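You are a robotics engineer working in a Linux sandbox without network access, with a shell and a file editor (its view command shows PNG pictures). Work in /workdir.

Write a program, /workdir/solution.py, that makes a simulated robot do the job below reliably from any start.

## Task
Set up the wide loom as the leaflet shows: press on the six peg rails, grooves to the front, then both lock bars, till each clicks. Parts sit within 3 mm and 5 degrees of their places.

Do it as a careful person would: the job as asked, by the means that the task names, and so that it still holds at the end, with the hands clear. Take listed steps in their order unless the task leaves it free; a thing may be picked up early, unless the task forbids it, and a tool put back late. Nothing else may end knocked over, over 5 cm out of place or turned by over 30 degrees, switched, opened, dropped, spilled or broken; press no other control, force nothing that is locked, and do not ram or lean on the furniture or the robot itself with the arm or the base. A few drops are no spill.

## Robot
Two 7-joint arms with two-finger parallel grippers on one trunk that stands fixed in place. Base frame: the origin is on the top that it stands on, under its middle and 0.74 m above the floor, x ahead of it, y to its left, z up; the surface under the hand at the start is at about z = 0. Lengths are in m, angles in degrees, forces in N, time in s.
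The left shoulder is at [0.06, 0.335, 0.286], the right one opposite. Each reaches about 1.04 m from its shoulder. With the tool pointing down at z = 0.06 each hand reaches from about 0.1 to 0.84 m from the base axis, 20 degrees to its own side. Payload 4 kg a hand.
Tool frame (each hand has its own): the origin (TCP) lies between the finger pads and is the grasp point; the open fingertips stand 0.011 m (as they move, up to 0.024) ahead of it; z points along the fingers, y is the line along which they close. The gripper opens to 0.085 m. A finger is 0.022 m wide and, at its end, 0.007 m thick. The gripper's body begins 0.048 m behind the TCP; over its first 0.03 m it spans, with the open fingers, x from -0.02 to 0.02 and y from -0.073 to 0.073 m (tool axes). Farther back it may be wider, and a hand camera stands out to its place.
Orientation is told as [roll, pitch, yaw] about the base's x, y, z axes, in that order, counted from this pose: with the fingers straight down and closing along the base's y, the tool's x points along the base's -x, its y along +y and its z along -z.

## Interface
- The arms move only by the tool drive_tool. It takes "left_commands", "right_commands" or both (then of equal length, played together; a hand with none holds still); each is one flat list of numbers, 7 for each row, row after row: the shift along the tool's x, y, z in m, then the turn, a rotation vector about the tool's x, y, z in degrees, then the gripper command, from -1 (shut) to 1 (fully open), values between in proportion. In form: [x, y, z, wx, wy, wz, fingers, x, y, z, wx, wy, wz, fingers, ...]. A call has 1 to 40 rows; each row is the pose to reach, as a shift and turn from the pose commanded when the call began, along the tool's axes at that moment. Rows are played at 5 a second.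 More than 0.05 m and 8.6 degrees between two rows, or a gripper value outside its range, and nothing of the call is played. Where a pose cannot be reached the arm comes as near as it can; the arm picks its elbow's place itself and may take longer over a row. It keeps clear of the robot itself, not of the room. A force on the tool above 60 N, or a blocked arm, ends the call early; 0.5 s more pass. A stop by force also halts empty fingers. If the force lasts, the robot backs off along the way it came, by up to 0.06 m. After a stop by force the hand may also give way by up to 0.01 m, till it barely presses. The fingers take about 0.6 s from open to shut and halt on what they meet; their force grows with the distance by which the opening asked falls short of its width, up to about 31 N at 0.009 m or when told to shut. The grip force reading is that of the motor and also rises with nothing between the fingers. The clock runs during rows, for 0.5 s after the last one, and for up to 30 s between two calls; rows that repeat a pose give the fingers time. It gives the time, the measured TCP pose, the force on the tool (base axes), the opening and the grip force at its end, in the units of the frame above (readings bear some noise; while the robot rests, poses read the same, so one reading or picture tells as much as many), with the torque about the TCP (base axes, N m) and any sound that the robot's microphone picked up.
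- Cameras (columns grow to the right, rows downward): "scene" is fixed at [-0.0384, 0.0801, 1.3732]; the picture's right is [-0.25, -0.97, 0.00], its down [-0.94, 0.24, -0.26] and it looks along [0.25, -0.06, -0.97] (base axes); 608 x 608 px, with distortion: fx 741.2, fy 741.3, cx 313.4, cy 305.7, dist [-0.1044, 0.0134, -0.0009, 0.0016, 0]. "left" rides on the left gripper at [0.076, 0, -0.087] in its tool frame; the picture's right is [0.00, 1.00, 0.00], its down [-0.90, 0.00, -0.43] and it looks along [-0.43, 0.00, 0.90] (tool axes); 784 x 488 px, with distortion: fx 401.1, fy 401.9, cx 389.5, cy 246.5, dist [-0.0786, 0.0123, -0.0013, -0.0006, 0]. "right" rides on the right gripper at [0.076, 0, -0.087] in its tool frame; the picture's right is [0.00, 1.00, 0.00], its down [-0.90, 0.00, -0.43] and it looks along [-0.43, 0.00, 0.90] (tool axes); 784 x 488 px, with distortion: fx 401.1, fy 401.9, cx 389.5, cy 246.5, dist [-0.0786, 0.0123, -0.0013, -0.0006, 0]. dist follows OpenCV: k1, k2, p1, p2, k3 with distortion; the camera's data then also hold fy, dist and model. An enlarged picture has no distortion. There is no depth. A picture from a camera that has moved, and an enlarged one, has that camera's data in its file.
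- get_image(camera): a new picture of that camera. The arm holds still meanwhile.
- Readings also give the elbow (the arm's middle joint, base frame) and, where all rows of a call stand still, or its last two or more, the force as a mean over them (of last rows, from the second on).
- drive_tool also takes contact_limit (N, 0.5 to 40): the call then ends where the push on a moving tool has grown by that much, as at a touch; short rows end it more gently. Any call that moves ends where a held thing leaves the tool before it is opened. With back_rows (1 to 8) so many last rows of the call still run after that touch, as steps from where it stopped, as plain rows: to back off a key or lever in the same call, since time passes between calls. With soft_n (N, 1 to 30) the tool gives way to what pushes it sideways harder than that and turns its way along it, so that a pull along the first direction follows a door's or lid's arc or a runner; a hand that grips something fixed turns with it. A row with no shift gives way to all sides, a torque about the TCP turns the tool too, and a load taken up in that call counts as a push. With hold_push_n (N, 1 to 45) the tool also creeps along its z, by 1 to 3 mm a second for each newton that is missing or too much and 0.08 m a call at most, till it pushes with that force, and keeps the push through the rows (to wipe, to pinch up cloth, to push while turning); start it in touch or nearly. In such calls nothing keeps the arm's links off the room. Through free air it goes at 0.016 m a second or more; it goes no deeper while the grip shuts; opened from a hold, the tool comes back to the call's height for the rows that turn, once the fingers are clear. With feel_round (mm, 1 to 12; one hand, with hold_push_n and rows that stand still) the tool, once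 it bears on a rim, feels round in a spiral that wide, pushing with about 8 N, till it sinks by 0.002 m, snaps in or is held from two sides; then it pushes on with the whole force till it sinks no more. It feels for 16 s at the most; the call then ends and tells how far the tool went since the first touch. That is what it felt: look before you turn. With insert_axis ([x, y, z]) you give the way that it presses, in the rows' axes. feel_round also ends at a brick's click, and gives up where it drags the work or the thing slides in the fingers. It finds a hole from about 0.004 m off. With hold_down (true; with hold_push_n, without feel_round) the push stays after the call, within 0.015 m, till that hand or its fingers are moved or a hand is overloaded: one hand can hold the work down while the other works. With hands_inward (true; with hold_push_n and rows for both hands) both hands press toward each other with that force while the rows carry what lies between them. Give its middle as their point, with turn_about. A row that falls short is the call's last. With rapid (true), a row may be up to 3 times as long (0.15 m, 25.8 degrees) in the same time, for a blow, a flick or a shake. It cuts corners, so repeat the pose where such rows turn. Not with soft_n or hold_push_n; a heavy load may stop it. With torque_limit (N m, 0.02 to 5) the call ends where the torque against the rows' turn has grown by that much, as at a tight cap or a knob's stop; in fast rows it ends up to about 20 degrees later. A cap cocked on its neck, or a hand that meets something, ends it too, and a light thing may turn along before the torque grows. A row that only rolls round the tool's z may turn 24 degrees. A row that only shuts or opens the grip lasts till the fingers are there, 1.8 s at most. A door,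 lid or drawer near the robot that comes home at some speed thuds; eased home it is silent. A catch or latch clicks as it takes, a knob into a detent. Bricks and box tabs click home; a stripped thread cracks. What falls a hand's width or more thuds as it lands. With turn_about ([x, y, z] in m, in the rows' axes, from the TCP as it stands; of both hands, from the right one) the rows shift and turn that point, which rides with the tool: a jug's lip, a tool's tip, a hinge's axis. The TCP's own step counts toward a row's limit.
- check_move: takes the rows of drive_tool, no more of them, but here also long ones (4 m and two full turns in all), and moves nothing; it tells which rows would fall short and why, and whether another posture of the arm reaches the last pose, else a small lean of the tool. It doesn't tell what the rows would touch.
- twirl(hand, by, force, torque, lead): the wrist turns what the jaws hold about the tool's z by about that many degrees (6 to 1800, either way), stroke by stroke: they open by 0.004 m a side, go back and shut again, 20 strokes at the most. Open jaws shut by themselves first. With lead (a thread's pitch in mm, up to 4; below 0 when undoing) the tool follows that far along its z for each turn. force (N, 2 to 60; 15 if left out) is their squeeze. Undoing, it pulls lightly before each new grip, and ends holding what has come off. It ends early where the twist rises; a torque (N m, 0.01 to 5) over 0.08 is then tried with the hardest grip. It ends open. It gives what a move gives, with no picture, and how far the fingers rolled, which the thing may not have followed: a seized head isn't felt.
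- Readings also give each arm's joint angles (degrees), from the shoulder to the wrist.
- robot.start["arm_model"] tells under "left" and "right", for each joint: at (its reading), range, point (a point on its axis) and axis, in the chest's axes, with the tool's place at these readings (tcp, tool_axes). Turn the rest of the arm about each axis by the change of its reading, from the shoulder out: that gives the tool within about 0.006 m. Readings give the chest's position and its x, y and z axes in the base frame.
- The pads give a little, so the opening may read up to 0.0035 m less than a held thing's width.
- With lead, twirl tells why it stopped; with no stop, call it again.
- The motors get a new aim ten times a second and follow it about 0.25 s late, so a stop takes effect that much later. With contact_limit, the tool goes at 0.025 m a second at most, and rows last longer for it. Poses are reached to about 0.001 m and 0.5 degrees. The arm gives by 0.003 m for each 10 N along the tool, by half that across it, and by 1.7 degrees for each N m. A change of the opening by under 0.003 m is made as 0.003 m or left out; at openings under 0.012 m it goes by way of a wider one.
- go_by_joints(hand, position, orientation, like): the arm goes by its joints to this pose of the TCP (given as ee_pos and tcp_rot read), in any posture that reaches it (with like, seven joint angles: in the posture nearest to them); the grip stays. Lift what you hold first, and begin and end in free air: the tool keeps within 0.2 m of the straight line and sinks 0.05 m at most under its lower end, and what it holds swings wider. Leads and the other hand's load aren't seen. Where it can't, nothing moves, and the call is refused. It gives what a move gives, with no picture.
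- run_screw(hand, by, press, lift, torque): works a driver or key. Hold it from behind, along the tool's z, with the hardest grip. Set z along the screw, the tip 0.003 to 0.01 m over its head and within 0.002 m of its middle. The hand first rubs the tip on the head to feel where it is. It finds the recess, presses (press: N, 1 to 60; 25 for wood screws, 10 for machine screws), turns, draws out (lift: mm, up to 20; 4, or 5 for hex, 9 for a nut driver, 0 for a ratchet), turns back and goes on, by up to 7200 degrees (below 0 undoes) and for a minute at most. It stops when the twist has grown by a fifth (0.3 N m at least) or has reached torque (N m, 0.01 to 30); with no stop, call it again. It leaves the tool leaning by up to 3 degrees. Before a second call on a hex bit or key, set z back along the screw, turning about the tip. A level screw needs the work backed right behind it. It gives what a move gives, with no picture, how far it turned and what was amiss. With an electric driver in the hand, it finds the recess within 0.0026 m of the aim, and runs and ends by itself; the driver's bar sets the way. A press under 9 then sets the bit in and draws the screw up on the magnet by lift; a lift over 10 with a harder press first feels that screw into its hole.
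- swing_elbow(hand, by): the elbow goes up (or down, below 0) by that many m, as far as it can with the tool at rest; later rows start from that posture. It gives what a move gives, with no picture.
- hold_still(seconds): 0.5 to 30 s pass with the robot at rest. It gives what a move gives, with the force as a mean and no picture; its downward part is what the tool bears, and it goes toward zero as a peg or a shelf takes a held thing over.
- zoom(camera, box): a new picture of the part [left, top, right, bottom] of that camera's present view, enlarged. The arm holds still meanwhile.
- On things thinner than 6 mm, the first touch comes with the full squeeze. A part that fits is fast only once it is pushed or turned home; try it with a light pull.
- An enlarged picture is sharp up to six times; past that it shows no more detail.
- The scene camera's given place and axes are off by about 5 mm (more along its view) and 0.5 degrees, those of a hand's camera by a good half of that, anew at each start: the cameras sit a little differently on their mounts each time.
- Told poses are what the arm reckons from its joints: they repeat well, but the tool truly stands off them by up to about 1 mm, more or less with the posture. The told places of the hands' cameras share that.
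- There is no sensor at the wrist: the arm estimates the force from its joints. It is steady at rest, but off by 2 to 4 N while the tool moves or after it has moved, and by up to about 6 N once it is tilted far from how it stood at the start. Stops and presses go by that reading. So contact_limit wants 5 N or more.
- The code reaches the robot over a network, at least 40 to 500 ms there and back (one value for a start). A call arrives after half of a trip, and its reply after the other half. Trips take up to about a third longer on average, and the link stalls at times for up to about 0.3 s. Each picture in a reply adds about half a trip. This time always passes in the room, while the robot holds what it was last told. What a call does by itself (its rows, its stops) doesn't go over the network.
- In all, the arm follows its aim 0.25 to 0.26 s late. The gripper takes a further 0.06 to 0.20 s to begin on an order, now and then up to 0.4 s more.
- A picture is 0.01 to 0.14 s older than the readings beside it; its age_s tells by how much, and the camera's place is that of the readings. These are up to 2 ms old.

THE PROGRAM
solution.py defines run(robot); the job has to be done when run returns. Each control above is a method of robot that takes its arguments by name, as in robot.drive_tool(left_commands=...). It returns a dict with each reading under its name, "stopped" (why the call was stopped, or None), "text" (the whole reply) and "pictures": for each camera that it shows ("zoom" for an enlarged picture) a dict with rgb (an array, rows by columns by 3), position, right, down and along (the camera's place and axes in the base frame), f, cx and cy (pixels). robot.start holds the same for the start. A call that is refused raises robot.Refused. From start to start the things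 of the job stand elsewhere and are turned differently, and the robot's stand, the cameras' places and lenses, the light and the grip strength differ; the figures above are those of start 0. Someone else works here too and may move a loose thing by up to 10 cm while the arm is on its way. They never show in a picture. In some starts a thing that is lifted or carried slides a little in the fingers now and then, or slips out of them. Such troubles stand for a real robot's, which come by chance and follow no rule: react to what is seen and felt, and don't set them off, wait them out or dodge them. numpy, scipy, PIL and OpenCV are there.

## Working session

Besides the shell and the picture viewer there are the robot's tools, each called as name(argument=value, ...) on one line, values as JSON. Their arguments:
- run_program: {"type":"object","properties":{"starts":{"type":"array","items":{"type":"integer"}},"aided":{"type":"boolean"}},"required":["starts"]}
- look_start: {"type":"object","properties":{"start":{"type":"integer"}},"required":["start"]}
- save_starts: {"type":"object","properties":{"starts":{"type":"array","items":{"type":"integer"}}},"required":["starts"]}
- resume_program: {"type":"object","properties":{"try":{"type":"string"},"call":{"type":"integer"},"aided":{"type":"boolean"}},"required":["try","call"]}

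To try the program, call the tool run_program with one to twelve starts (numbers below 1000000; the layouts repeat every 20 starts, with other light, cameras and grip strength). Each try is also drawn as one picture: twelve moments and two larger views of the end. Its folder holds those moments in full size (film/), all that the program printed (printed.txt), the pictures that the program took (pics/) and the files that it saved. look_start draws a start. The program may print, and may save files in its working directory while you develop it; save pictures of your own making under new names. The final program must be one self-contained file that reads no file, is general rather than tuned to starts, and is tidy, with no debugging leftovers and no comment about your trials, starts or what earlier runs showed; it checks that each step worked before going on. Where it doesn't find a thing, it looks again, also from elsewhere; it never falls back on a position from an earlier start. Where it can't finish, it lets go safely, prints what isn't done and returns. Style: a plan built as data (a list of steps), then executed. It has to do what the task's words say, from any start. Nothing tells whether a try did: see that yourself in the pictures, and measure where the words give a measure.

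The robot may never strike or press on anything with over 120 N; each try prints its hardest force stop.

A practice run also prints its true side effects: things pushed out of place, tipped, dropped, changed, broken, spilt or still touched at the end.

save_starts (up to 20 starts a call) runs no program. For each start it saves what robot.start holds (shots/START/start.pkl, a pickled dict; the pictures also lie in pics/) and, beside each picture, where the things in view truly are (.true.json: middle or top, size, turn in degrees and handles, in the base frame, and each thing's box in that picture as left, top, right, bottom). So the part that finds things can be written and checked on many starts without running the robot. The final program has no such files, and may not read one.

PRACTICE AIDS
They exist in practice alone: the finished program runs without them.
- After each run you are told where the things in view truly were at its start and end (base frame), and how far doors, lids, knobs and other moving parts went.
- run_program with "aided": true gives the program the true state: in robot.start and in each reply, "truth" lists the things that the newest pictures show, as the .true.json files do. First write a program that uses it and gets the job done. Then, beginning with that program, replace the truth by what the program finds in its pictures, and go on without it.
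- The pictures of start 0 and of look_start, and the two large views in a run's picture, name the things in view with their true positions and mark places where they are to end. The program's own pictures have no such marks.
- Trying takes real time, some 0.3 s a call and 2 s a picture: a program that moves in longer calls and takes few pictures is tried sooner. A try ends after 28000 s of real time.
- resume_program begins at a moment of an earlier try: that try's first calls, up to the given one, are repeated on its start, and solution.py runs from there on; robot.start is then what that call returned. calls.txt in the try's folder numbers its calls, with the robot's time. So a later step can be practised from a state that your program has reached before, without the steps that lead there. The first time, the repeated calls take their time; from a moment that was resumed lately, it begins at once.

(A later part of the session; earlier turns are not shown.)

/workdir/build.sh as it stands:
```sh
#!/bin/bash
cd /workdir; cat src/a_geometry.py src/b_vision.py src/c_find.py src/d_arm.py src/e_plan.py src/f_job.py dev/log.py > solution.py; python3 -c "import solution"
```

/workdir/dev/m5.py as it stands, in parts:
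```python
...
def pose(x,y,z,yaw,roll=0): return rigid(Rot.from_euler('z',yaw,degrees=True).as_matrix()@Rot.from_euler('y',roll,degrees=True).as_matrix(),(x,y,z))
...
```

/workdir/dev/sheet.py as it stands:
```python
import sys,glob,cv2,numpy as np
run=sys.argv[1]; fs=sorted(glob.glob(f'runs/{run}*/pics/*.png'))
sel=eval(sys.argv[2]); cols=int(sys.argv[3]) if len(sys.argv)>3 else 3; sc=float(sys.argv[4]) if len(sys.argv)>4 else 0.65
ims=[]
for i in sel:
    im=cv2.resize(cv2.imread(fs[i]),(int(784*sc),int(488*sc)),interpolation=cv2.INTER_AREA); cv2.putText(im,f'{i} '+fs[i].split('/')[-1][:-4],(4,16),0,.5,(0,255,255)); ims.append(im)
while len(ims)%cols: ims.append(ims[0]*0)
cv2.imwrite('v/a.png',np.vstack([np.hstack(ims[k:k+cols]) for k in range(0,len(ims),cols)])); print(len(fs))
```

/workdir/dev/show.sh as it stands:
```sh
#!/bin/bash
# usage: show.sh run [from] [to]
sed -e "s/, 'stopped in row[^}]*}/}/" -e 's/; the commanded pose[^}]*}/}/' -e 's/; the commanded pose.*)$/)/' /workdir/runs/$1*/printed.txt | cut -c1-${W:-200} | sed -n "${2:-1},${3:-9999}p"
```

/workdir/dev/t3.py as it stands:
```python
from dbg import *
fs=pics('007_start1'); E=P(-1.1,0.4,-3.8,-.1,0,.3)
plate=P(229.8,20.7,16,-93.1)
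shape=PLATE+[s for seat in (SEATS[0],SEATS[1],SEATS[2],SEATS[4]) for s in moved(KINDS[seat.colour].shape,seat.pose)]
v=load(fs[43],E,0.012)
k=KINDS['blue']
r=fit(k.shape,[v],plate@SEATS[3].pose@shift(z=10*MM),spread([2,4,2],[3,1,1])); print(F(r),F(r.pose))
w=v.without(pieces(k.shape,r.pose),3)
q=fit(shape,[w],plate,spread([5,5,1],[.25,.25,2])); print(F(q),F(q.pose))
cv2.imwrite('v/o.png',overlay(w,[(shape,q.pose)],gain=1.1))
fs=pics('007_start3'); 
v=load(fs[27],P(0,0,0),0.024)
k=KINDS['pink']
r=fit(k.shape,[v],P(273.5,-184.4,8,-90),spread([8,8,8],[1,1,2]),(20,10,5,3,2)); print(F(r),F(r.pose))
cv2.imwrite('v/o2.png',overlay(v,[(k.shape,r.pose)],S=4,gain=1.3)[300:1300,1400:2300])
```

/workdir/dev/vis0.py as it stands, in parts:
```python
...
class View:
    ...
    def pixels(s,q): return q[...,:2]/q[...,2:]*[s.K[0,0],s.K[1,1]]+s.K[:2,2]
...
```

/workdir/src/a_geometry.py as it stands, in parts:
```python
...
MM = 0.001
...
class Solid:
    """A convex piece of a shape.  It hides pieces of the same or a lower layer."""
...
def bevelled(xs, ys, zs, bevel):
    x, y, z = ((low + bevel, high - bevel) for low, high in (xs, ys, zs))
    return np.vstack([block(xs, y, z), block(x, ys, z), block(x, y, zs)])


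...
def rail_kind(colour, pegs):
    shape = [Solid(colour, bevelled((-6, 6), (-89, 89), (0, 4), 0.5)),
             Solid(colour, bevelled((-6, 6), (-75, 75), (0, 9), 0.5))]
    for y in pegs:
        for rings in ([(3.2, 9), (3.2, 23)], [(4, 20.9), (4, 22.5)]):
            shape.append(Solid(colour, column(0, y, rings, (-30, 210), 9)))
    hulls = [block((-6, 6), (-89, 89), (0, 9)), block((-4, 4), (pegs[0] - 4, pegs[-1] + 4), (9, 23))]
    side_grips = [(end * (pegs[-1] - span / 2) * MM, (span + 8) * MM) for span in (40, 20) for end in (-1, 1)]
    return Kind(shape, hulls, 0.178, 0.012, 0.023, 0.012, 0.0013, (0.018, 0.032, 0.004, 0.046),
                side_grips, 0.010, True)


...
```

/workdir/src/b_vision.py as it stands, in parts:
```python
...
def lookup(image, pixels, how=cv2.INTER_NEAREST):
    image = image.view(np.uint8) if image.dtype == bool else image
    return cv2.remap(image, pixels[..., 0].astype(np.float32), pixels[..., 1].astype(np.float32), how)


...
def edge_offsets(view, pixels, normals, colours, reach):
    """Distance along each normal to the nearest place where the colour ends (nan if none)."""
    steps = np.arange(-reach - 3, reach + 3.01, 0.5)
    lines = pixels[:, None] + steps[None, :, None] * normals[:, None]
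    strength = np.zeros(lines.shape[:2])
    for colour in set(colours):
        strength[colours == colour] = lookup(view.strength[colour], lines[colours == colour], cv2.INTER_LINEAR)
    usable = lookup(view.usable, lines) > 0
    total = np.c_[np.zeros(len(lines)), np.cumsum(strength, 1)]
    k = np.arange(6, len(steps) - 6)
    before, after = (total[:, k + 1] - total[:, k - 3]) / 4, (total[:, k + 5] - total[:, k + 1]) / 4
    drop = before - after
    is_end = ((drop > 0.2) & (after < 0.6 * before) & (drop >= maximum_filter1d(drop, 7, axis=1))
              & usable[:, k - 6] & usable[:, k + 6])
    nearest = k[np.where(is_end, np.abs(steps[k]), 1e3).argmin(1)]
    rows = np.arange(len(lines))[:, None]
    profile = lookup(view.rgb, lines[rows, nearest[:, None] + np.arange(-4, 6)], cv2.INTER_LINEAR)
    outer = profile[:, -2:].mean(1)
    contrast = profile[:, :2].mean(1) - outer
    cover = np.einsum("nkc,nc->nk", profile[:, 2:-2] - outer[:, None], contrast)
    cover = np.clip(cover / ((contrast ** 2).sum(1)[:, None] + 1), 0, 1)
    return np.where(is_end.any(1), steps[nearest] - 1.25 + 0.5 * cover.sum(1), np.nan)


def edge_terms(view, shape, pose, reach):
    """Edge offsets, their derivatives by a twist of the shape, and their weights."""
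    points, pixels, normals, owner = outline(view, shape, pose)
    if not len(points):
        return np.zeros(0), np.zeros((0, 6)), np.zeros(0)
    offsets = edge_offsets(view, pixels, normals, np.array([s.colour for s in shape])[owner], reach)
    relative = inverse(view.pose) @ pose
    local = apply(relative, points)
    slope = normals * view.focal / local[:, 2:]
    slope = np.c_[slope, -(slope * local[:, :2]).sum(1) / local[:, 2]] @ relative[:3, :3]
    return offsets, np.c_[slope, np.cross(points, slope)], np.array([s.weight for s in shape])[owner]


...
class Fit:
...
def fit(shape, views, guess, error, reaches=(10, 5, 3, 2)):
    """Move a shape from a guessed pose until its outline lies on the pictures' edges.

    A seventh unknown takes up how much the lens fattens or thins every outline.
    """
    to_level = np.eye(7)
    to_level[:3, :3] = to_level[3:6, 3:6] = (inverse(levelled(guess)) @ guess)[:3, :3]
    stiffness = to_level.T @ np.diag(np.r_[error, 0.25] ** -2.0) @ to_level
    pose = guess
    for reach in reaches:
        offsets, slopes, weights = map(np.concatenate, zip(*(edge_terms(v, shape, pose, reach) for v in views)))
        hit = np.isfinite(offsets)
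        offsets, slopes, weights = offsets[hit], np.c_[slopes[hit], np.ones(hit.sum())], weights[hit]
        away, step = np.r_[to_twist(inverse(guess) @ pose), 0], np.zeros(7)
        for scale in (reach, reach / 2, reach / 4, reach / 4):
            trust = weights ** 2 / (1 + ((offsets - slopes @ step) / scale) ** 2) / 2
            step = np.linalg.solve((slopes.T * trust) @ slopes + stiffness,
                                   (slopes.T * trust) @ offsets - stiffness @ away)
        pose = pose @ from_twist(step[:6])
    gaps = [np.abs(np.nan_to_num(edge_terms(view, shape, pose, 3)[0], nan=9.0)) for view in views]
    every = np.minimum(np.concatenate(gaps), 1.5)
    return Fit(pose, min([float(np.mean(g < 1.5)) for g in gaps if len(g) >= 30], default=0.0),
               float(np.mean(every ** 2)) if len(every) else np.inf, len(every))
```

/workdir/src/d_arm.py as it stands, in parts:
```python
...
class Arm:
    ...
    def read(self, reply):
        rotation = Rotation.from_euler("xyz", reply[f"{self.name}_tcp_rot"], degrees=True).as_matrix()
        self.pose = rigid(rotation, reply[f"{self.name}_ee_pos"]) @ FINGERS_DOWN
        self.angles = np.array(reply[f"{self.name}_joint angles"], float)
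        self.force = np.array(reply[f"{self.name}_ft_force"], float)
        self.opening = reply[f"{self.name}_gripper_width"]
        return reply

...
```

```bash
cd /workdir && cp solution.py dev/sol_ctx3.py && PYTHONPATH=dev python3 dev/t3.py; grep -h "commanded pose" runs/007_start*/printed.txt | head -3 | cut -c1-700; dev/show.sh 007_start3 | grep -v "stops so far" | sed -n 20,140p | cut -c1-170
```

```text
  727#447 REPLY right {'stopped': 'stopped in row 4 (right hand): the held thing left the tool; the commanded pose is now the measured one', 'stopped in row 4 (right hand)': 'the held thing left the tool; the commanded pose is now the measured one'} [0.3059, -0.1092, 0.0929] [29.1, 24.8, -16.8, 124.9, 14.1, 32.0, -60.4]
press on the blue rail in lane 6: the right arm did not get through (stopped in row 4 (right hand): the held thing left the tool; the commanded pose is now the measured one)
  276#160 REPLY left {'stopped': 'stopped in row 3 (left hand): the force on the tool passed its limit at 60 N (the readings are from after the stop); the commanded pose is now the measured one', 'stops so far': '1, the hardest at 60 N', 'stopped in row 3 (left hand)': 'the force on the tool passed its limit at 60 N (the readings are from after the stop); the commanded pose is now the measured one'} [0.2539, 0.0053, 0.0419] [27.9, 45.0, -34.3, 109.0, 18.8, 42.4, -67.6]
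  79#38 stock pink <267.3 208.4 8.0|y-88.3 p0.0 r0.0>
  79#38 stock blue <265.5 273.7 8.0|y-88.3 p0.0 r0.0>
  79#38 stock blue <263.8 338.7 8.0|y-88.5 p0.0 r0.0>
  79#38 stock purple <398.9 277.6 8.0|y-178.2 p0.0 r0.0>
  90#43 plate None
  101#47 examining [m0.97 q0.21 n391] <0.2 1.2 -0.1|y0.0 p-0.2 r-0.1>
  103#49 examining [m0.94 q0.35 n504] <0.2 1.9 -0.1|y0.1 p-0.1 r-0.1>
  103#49 examined pink 2 148 <269.1 208.2 8.0|y-88.3 p-0.1 r-0.7> <269.1 208.3 8.0|y-88.3 p0.0 r0.0>
  117#54 pick right [m0.81 q1.44 n508] <-0.3 -2.4 0.0|y0.0 p0.1 r0.1> <0.0 18.0 25.3|y-90.0 p0.0 r180.0> 0 0.5709
  122#57 grip 0.012 [0.0003, -0.0001, 0.0004] [1.9, 0.3, 0.1]
  126#60 load [m0.92 q0.37 n288] <-0.7 -0.2 -1.3|y-0.0 p-1.2 r0.1>
  126#60 plate [m0.85 q0.53 n551]
  126#60 line up 0.7 <0.2 0.7 50.9|y0.1 p-1.1 r-0.2> <273.3 19.8 16.4|y-96.6 p-0.0 r0.1>
  128#62 load [m0.89 q0.36 n273] <0.4 -0.2 1.1|y-0.0 p1.7 r0.3>
  128#62 plate [m0.86 q0.57 n502]
  128#62 line up 0.51 <0.1 0.5 10.4|y0.1 p1.4 r0.7> <273.5 19.7 16.2|y-96.6 p0.0 r0.0>
  132#64 press [0.2999, 0.0922, 0.0448] [0.2, -4.1, 12.2] None
  133#65 press [0.2999, 0.0922, 0.0448] [-1.7, -5.3, 18.0] None
  135#66 press [0.2998, 0.0922, 0.0447] [-2.7, -6.9, 24.1] None
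  136#67 press [0.2997, 0.0922, 0.0446] [-3.7, -8.6, 30.1] None
  137#68 press [0.2997, 0.0922, 0.0445] [-4.6, -9.8, 34.0] None
  138#69 press [0.2997, 0.0925, 0.0437] [-5.5, -10.5, 38.9] None
  140#70 press [0.2999, 0.092, 0.0405] [-3.5, -11.0, 36.2] snap
  141#71 press [0.2999, 0.0919, 0.0404] [-4.4, -12.7, 42.3] None
  142#72 REPLY right {'heard': 'pop'} [0.2999, 0.092, 0.0406] [45.0, 46.0, -25.2, 97.7, 28.5, 42.4, -91.4]
press on the pink rail in lane 1: the right arm did not get through (it fell short)
  150#78 examining [m0.96 q0.50 n472] <-0.1 0.4 -0.1|y0.0 p-0.1 r-0.1>
  152#80 examining [m0.93 q0.70 n378] <-0.1 0.4 -0.7|y0.1 p-0.1 r-0.8>
  152#80 examined pink 2 154 <273.5 -184.5 7.7|y-90.0 p-0.0 r-0.6> <273.5 -184.4 8.0|y-90.0 p0.0 r0.0>
  154#82 pick right [m0.69 q1.65 n512] <-0.1 -0.2 0.0|y-0.0 p0.1 r0.0> <0.0 18.0 25.3|y-90.0 p0.0 r180.0> 0 0.5245
  160#85 grip 0.012 [-0.0004, 0.0006, 0.0001] [1.0, -0.2, 1.6]
  163#87 REPLY right {'stopped': 'stopped in row 4 (right hand): the held thing left the tool} [0.2947, -0.0694, 0.0942] [30.0, 27.7, -24.0, 120.7, 19.4, 35.5, -70.4]
press on the pink rail in lane 1: the right arm did not get through (stopped in row 4 (right hand): the held thing left the tool)
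  165#90 plate [m0.88 q0.50 n802]
  168#92 examining [m0.91 q0.41 n454] <-0.2 -0.2 -0.1|y-0.1 p-0.1 r1.2>
  170#94 examining [m0.87 q0.45 n453] <-0.3 0.0 -0.4|y0.1 p-0.2 r-0.5>
  170#94 examined pink 2 123 <276.4 -120.4 -0.0|y-91.9 p0.1 r0.4> <276.4 -120.4 0.0|y-92.0 p0.0 r0.0>
  172#96 pick right [m1.00 q0.67 n495] <-0.1 -0.3 -0.0|y0.0 p0.1 r0.1> <0.0 18.0 25.3|y-90.0 p0.0 r180.0> 0 0.3823
  176#98 REPLY right {'stopped': "stopped in row 5 (right hand): the force on the tool changed by as much as was asked} [0.295, -0.121, 0.0312] [30.4, 33.4, -14.7, 130.7,
press on the pink rail in lane 1: the fingers met something on the way down
  180#102 examining [m0.93 q0.38 n458] <0.3 0.3 -0.3|y-0.1 p-0.2 r1.2>
  182#104 examining [m0.86 q0.46 n450] <-0.3 0.3 -0.6|y0.2 p-0.3 r-0.4>
  182#104 examined pink 2 121 <276.7 -120.4 0.3|y-91.9 p0.0 r0.5> <276.7 -120.4 0.0|y-91.9 p0.0 r0.0>
  184#106 pick right [m1.00 q0.63 n495] <-0.3 -0.6 -0.0|y-0.0 p0.1 r0.0> <0.0 18.0 25.3|y-90.0 p0.0 r180.0> 0 0.3811
  188#108 REPLY right {'stopped': "stopped in row 6 (right hand): the force on the tool changed by as much as was asked} [0.2948, -0.1205, 0.0301] [31.9, 33.4, -12.9, 130
press on the pink rail in lane 1: the fingers met something on the way down
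  192#112 examining [m0.89 q0.47 n456] <0.3 0.2 -0.2|y-0.0 p-0.1 r1.2>
  195#114 examining [m0.87 q0.43 n453] <0.1 0.4 -0.7|y0.2 p-0.3 r-0.4>
  195#114 examined pink 2 128 <276.5 -120.4 -0.1|y-92.0 p-0.0 r0.1> <276.5 -120.5 0.0|y-91.9 p0.0 r0.0>
  197#116 pick right [m1.00 q0.66 n495] <-0.1 -0.6 -0.0|y-0.0 p0.1 r0.0> <0.0 18.0 25.3|y-90.0 p0.0 r180.0> 0 0.382
  202#119 grip 0.012 [0.0001, 0.0002, 0.0008] [-0.1, -1.4, 3.8]
  206#122 load [m0.90 q0.46 n243] <-1.4 -5.9 -6.4|y0.5 p-12.5 r3.1>
  206#122 plate [m0.83 q0.70 n578]
  206#122 line up 4.85 <-0.7 -4.9 44.9|y0.3 p-12.5 r2.9> <273.3 20.6 16.2|y-96.4 p0.0 r0.0>
  209#124 load [m0.85 q0.46 n139] <1.3 4.2 1.7|y0.2 p4.8 r0.2>
  209#124 plate [m0.89 q0.40 n492]
  209#124 line up 4.47 <0.9 4.5 14.2|y0.6 p4.3 r0.3> <273.3 20.4 16.2|y-96.5 p0.0 r-0.0>
  210#126 load [m0.60 q1.00 n170] <-1.2 0.2 0.7|y-0.8 p1.7 r0.2>
  210#126 plate [m0.91 q0.36 n494]
  210#126 line up 3.28 <-1.3 3.3 14.6|y-1.1 p3.6 r0.2> <273.4 20.7 16.1|y-96.5 p0.1 r0.0>
  212#127 REPLY right {'stopped': "stopped in row 2 (right hand): the force on the tool changed by as much as was asked} [0.2998, 0.0949, 0.0636] [57.5, 42.3, -11.6, 95.3
press on the pink rail in lane 1: the right arm did not get through (stopped in row 2 (right hand): the force on the tool changed by as much as was asked)
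  224#136 plate [m0.85 q0.60 n757]
  226#138 examining [m0.96 q0.47 n470] <-0.3 -1.6 -10.9|y0.2 p-5.7 r-0.2>
  229#140 examining [m0.92 q0.71 n470] <0.4 -1.9 -11.3|y-0.2 p-5.8 r-1.0>
  229#140 examined pink 2 182 <274.0 -185.7 7.5|y-89.4 p-0.0 r-0.2> <274.0 -185.7 8.0|y-89.4 p0.0 r0.0>
  231#142 pick right [m0.71 q1.64 n494] <-0.0 -0.7 0.0|y0.0 p0.1 r0.0> <0.0 18.0 25.3|y-90.0 p0.0 r180.0> 0 0.5234
  236#145 grip 0.012 [-0.0002, -0.0002, -0.0] [1.0, -0.5, 0.6]
  240#148 load [m0.72 q0.76 n258] <-0.2 1.2 -6.4|y-0.2 p8.0 r0.1>
  240#148 plate [m0.86 q0.64 n566]
  240#148 line up 1.23 <-0.2 1.2 46.0|y-0.2 p7.9 r0.1> <273.2 20.3 16.3|y-96.4 p0.0 r-0.0>
  243#149 REPLY right {'stopped': "stopped in row 4 (right hand): the force on the tool changed by as much as was asked} [0.3023, 0.0931, 0.0678] [44.8, 43.9, -18.6, 92.7
press on the pink rail in lane 1: the right arm did not get through (stopped in row 4 (right hand): the force on the tool changed by as much as was asked)
  256#158 plate [m0.85 q0.59 n749]
  258#160 examining [m0.97 q0.46 n470] <-0.3 -2.1 -10.8|y0.1 p-5.9 r-0.6>
  260#162 examining [m0.90 q0.59 n380] <1.5 -0.7 -8.8|y-0.6 p-4.6 r-1.4>
  260#162 examined pink 2 137 <272.6 -184.4 7.4|y-89.9 p-0.0 r-0.5> <272.6 -184.4 8.0|y-89.9 p0.0 r0.0>
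  270#166 pick left [m0.99 q0.94 n473] <0.8 1.6 -0.0|y-0.1 p0.0 r-0.0> <0.0 18.0 25.3|y-90.0 p0.0 r180.0> 0 0.5277
  275#169 grip 0.012 [-0.0004, 0.0005, 0.0004] [0.5, -0.4, 0.9]
  280#172 load [m0.87 q0.58 n232] <1.1 -9.7 -8.4|y-0.9 p-10.8 r-2.7>
  280#172 plate [m0.84 q0.63 n627]
  280#172 line up 11.77 <0.3 -11.8 43.2|y-0.6 p-10.7 r-3.2> <274.8 19.2 15.7|y-96.4 p-0.0 r0.0>
  282#175 load [m0.88 q0.42 n232] <-1.8 -2.8 -5.5|y1.6 p-1.5 r4.8>
  282#175 plate [m0.66 q1.07 n643]
  282#175 line up 5.13 <-2.5 -3.3 47.7|y1.7 p-1.4 r4.9> <274.7 18.6 14.6|y-96.9 p-0.2 r-0.0>
  286#177 load [m0.91 q0.28 n138] <2.5 0.6 0.3|y1.4 p20.2 r-4.3>
  286#177 plate [m0.83 q0.55 n588]
  286#177 line up 4.92 <3.2 1.2 9.2|y1.2 p20.0 r-4.6> <275.2 19.1 16.1|y-96.5 p-0.0 r0.1>
  287#178 REPLY left {'stopped': "stopped in row 3 (left hand): the force on the tool changed by as much as was asked} [0.3096, 0.0889, 0.0655] [-91.8, -42.9, -114.7, 128
press on the pink rail in lane 1: the left arm did not get through (stopped in row 3 (left hand): the force on the tool changed by as much as was asked)
  294#182 REPLY left {'stopped': "stopped in row 5 (left hand): the force on the tool changed by as much as was asked} [0.3077, -0.1842, 0.0494] [-95.4, -65.7, -120.8, 69
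  309#189 plate [m0.85 q0.63 n592]
  311#191 examining [m0.94 q0.56 n474] <0.2 0.2 -0.2|y-0.0 p-0.2 r-0.0>
  314#193 examining [m0.95 q0.66 n477] <-0.1 0.1 -0.4|y0.1 p-0.1 r-0.5>
  314#193 examined pink 2 182 <284.4 -191.2 8.0|y-85.9 p-0.0 r-0.3> <284.4 -191.1 8.0|y-85.9 p0.0 r0.0>
  316#195 pick right [m0.65 q1.69 n511] <-0.3 -0.5 0.0|y0.0 p0.1 r0.0> <0.0 18.0 25.3|y-90.0 p0.0 r180.0> 0 0.4813
  321#198 grip 0.012 [-0.0002, 0.0003, 0.0004] [0.6, 0.0, 1.6]
  325#201 load [m0.73 q0.76 n246] <-0.7 0.7 -1.4|y-0.2 p1.9 r0.6>
  325#201 plate [m0.86 q0.53 n543]
  325#201 line up 1.33 <-0.6 1.3 49.9|y-0.3 p2.1 r0.5> <273.4 20.7 16.3|y-96.5 p0.0 r0.1>
  328#202 REPLY right {'stopped': "stopped in row 4 (right hand): the force on the tool changed by as much as was asked} [0.3005, 0.0938, 0.0647] [43.1, 44.7, -26.6, 94.5
press on the pink rail in lane 1: the right arm did not get through (stopped in row 4 (right hand): the force on the tool changed by as much as was asked)
  341#211 plate [m0.85 q0.59 n745]
  343#213 examining [m0.96 q0.48 n471] <-0.5 -2.3 -11.3|y0.2 p-5.9 r0.2>
  346#215 examining [m0.90 q0.62 n380] <1.0 -1.2 -9.7|y-0.6 p-4.8 r-1.0>
  346#215 examined pink 2 137 <272.4 -184.3 7.6|y-89.8 p-0.0 r-0.5> <272.4 -184.3 8.0|y-89.9 p0.0 r0.0>
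  356#219 pick left [m0.99 q1.00 n540] <0.6 1.3 0.0|y-0.1 p0.0 r0.1> <0.0 18.0 25.3|y-90.0 p0.0 r180.0> 0 0.528
  361#222 grip 0.012 [-0.0001, -0.0003, 0.0007] [-0.1, 0.4, 1.6]
  365#225 load [m0.90 q0.35 n154] <0.7 0.1 -4.2|y-0.4 p-4.8 r-0.8>
  365#225 plate [m0.85 q0.61 n610]
  365#225 line up 2.55 <0.9 -2.6 48.1|y-0.4 p-4.9 r-1.2> <274.9 19.2 15.6|y-96.4 p-0.0 r0.0>
  368#226 REPLY left {'stopped': "stopped in row 5 (left hand): the force on the tool changed by as much as was asked} [0.3001, 0.0925, 0.0646] [-90.1, -45.7, -111.6, 126
press on the pink rail in lane 1: the left arm did not get through (stopped in row 5 (left hand): the force on the tool changed by as much as was asked)
  371#228 REPLY left {'stopped': 'stopped in row 5 (left hand): the held thing left the tool} [0.2944, -0.0298, 0.0948] [-80.5, -52.1, -108.2, 107.4, -54.4, 61.2, -3.6]
while letting go: the left arm did not get through (stopped in row 5 (left hand): the held thing left the tool)
  383#234 plate [m0.90 q0.40 n873]
  394#237 examining [m0.99 q0.23 n637] <-0.7 1.8 0.3|y-0.7 p0.1 r4.2>
  397#239 examining [m0.90 q0.34 n602] <-0.2 2.2 -0.6|y-0.7 p0.0 r2.1>
  397#239 examined pink 2 184 <282.2 18.1 21.8|y-99.2 p-0.1 r81.4> <282.2 18.1 21.8|y-99.2 p-0.1 r81.4>
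moving a pink part to a better place
solution.py:1097: UserWarning: Gimbal lock detected. Setting third angle to zero since it is not possible to uniquely determine all angles.Traceback (most recent call last):
  File "/workdir/dev/t3.py", line 1, in <module>
    from dbg import *
  File "/workdir/dev/dbg.py", line 2, in <module>
    from solution import *
  File "/workdir/solution.py", line 10, in <module>
    import cv2
ModuleNotFoundError: No module named 'cv2'
```

View /workdir/v/o.png

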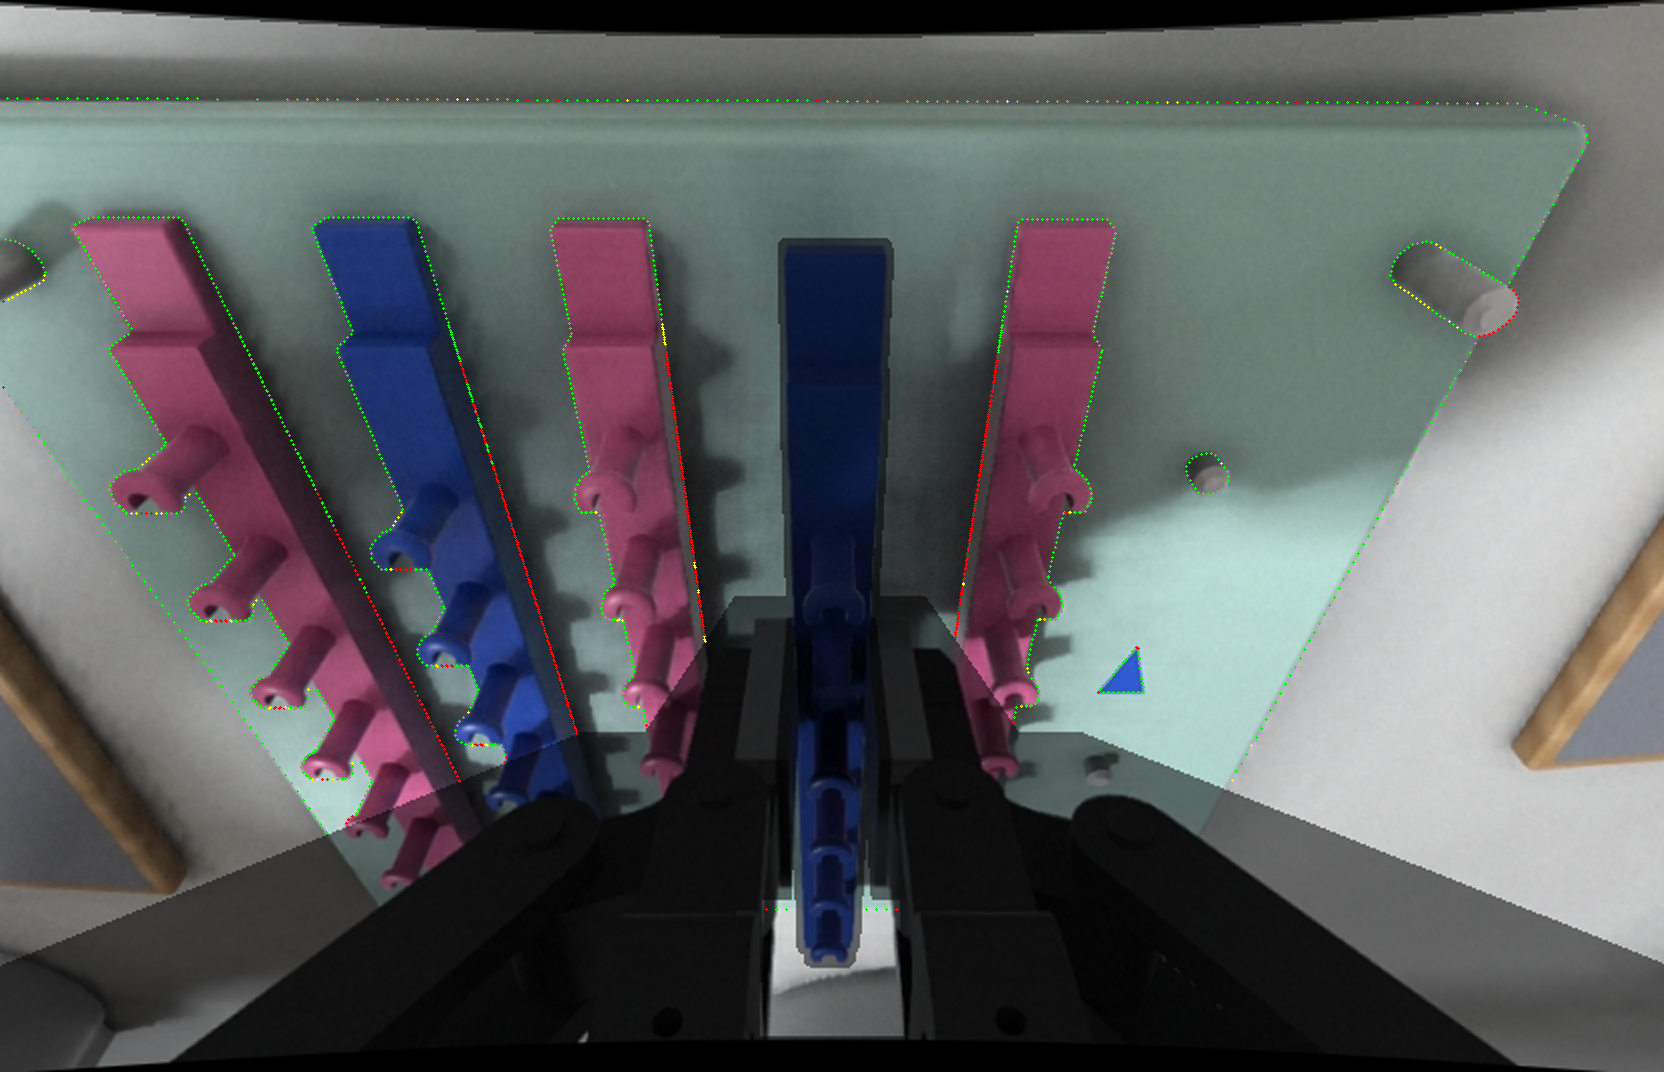

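```bash
cd /workdir && cp -r src src_v2 && python3 - <<'EOF'
import re
p='src/a_geometry.py'; s=open(p).read()
s=s.replace('''    shape = [Solid(colour, bevelled((-6, 6), (-89, 89), (0, 4), 0.5)),
             Solid(colour, bevelled((-6, 6), (-75, 75), (0, 9), 0.5))]
''','''    shape = [Solid(colour, bevelled((-6, 6), ys, (0, height), 0.5))
             for ys, height in (((-89, -73), 4), ((-75, 75), 9), ((73, 89), 4))]
''')
open(p,'w').write(s)
p='src/b_vision.py'; s=open(p).read()
old=s[s.index("    nearest = k[np.where(is_end"):s.index("def edge_terms")]
new='''    offsets = steps[k[np.where(is_end, np.abs(steps[k]), 1e3).argmin(1)]] + 0.25
    for _ in range(3):
        across = offsets[:, None] + np.linspace(-2.25, 2.25, 10)
        profile = lookup(view.rgb, pixels[:, None] + across[..., None] * normals[:, None], cv2.INTER_LINEAR)
        outer = profile[:, -2:].mean(1)
        contrast = profile[:, :2].mean(1) - outer
        cover = np.einsum("nkc,nc->nk", profile[:, 2:-2] - outer[:, None], contrast)
        offsets += 0.5 * np.clip(cover / ((contrast ** 2).sum(1)[:, None] + 1), 0, 1).sum(1) - 1.5
    return np.where(is_end.any(1), offsets, np.nan)


'''
s=s.replace(old,new)
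s=s.replace('''    """Edge offsets, their derivatives by a twist of the shape, and their weights."""
''','''    """Edge offsets, their derivatives by a twist of the shape, and their weights.

    A part's lower edges count less: the glossy sides above them mirror what it stands on.
    """
''')
s=s.replace('''    return offsets, np.c_[slope, np.cross(points, slope)], np.array([s.weight for s in shape])[owner]
''','''    soles = np.array([(s.corners @ pose[2, :3]).min() if s.layer > 1 else -np.inf for s in shape])
    weights = np.array([s.weight for s in shape])[owner] * np.where(points @ pose[2, :3] < soles[owner] + MM, 0.35, 1)
    return offsets, np.c_[slope, np.cross(points, slope)], weights
''')
old=s[s.index("    gaps = [np.abs(np.nan_to_num"):]
new='''    terms = [edge_terms(view, shape, pose, 3) for view in views]
    terms = [(np.fmin(np.abs(offsets), 1.5), weights) for offsets, _, weights in terms if len(offsets) >= 30]
    if not terms:
        return Fit(pose, 0.0, np.inf, 0)
    gaps, weights = map(np.concatenate, zip(*terms))
    return Fit(pose, min(np.average(g < 1.5, weights=w) for g, w in terms), np.average(gaps ** 2, weights=weights), len(gaps))
'''
s=s.replace(old,new)
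open(p,'w').write(s)
EOF
./build.sh; python3 dev/t3.py; sed -i 's/from solution import \*/import os; exec("from %s import *; from %s import _f as F"%((os.environ.get("SOL","solution"),)*2))/; /^from solution import _f/d' dev/dbg.py; SOL=sol_ctx3 python3 dev/t3.py; python3 dev/t3.py
```

```text
[m0.89 q0.37 n251] <229.2 5.6 26.2|y-93.1 p-0.2 r-0.2>
[m0.78 q0.82 n1616] <229.8 20.6 15.7|y-93.1 p-0.0 r-0.0>
[m1.00 q0.16 n297] <273.1 -183.1 0.8|y-90.0 p1.0 r0.2>
[m0.90 q0.34 n254] <229.3 5.6 26.3|y-93.1 p-0.1 r-0.1>
[m0.65 q1.07 n1928] <229.8 20.6 15.7|y-93.1 p0.0 r-0.0>
[m0.90 q1.25 n500] <273.1 -183.2 2.2|y-90.0 p2.0 r0.2>
[m0.89 q0.37 n251] <229.2 5.6 26.2|y-93.1 p-0.2 r-0.2>
[m0.78 q0.82 n1616] <229.8 20.6 15.7|y-93.1 p-0.0 r-0.0>
[m1.00 q0.16 n297] <273.1 -183.1 0.8|y-90.0 p1.0 r0.2>
```

View /workdir/v/o.png

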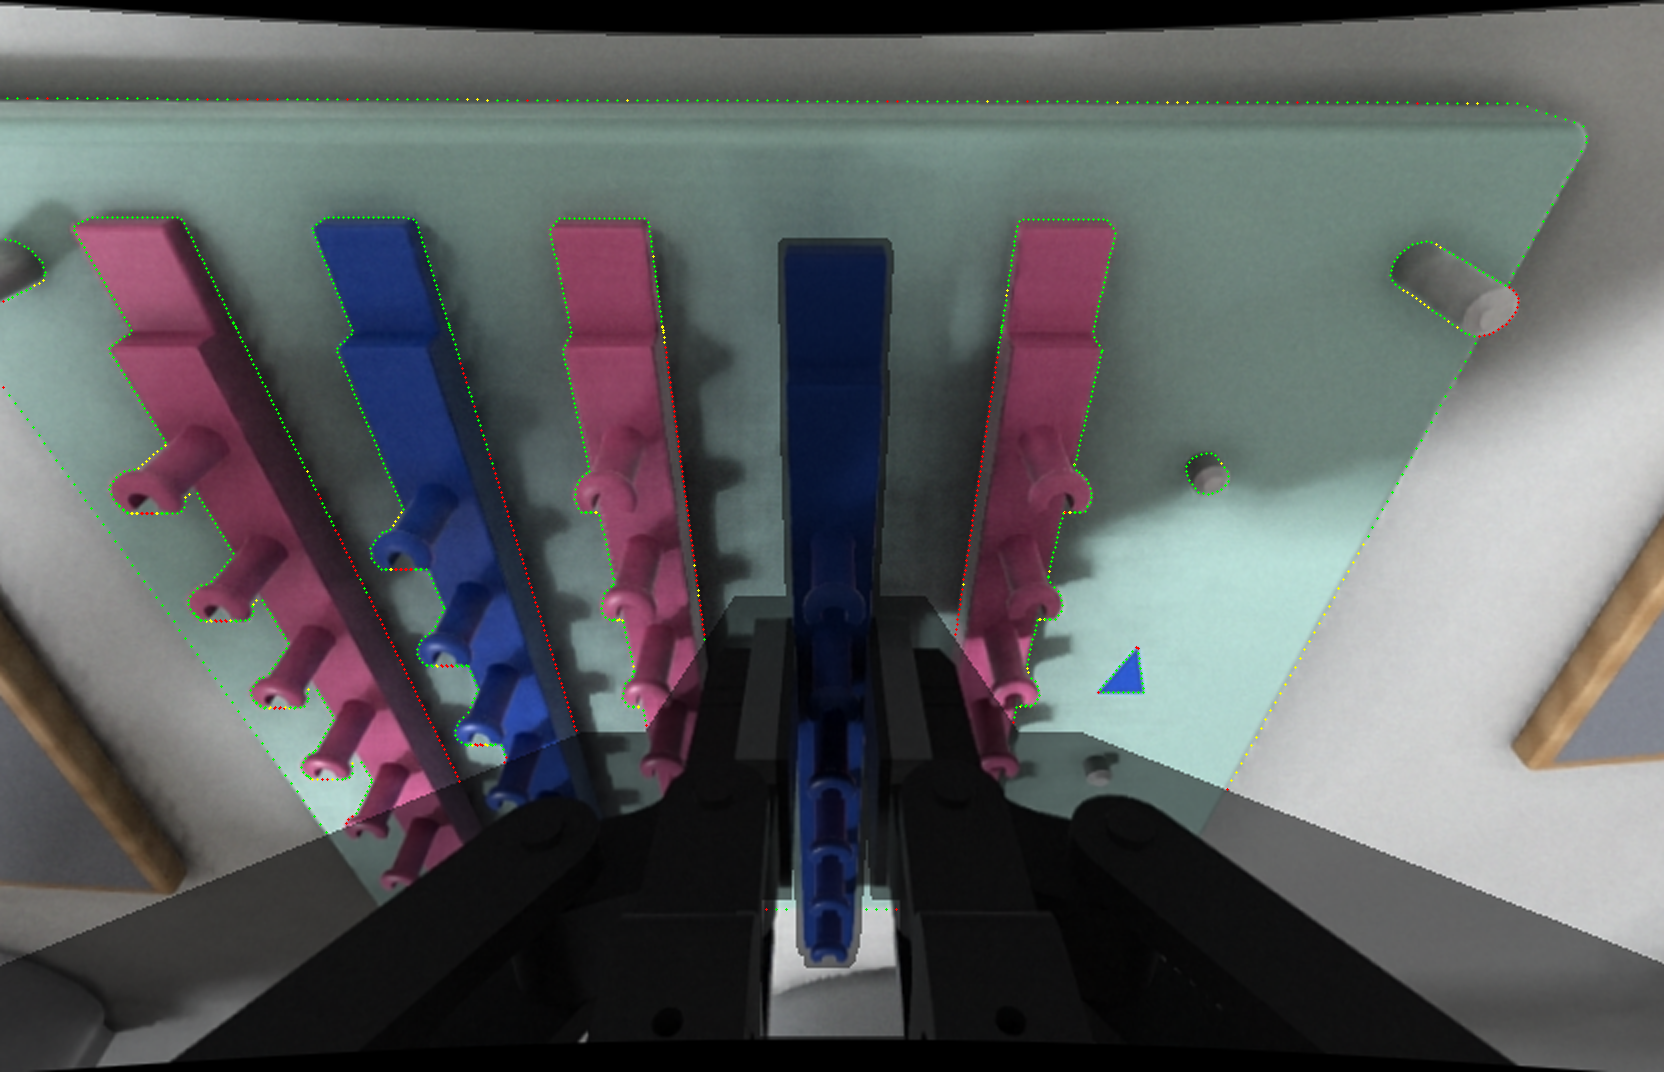

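```bash
cd /workdir && cat runs/007_start1/calls.txt | head -45 | cut -c1-120; python3 dev/sheet.py 007_start1 "[9,10,16,17]" 2 0.9; cp v/a.png v/b.png; python3 dev/sheet.py 007_start3 "[9,10,16,17]" 2 0.9; python3 -c "
import cv2,numpy as np
cv2.imwrite('v/a.png',np.vstack([cv2.imread('v/b.png'),cv2.imread('v/a.png')]))"
```

```text
1 0.1 s get_image
2 4.6 s drive_tool
3 8.8 s drive_tool
4 11.3 s go_by_joints
5 14.3 s drive_tool
6 14.4 s get_image
7 18.3 s drive_tool
8 21.8 s drive_tool
9 22.0 s get_image
10 25.0 s drive_tool
11 25.1 s get_image
12 28.1 s drive_tool
13 28.3 s get_image
14 31.3 s drive_tool
15 31.5 s get_image
16 36.3 s drive_tool
17 36.5 s get_image
18 39.5 s drive_tool
19 39.7 s get_image
20 41.8 s drive_tool
21 46.5 s drive_tool
22 46.7 s get_image
23 52.5 s go_by_joints
24 56.2 s drive_tool
25 59.6 s drive_tool
26 59.8 s get_image
27 62.8 s go_by_joints
28 65.7 s drive_tool
29 65.9 s get_image
30 68.9 s drive_tool
31 69.1 s get_image
32 72.1 s drive_tool
33 72.3 s get_image
34 75.5 s go_by_joints
35 78.0 s drive_tool
36 78.2 s get_image
37 81.0 s drive_tool
38 81.2 s get_image
39 84.1 s drive_tool
40 84.3 s get_image
41 86.7 s drive_tool
42 86.9 s get_image
43 88.2 s drive_tool
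44 92.7 s drive_tool
45 96.8 s go_by_joints
63
72
```

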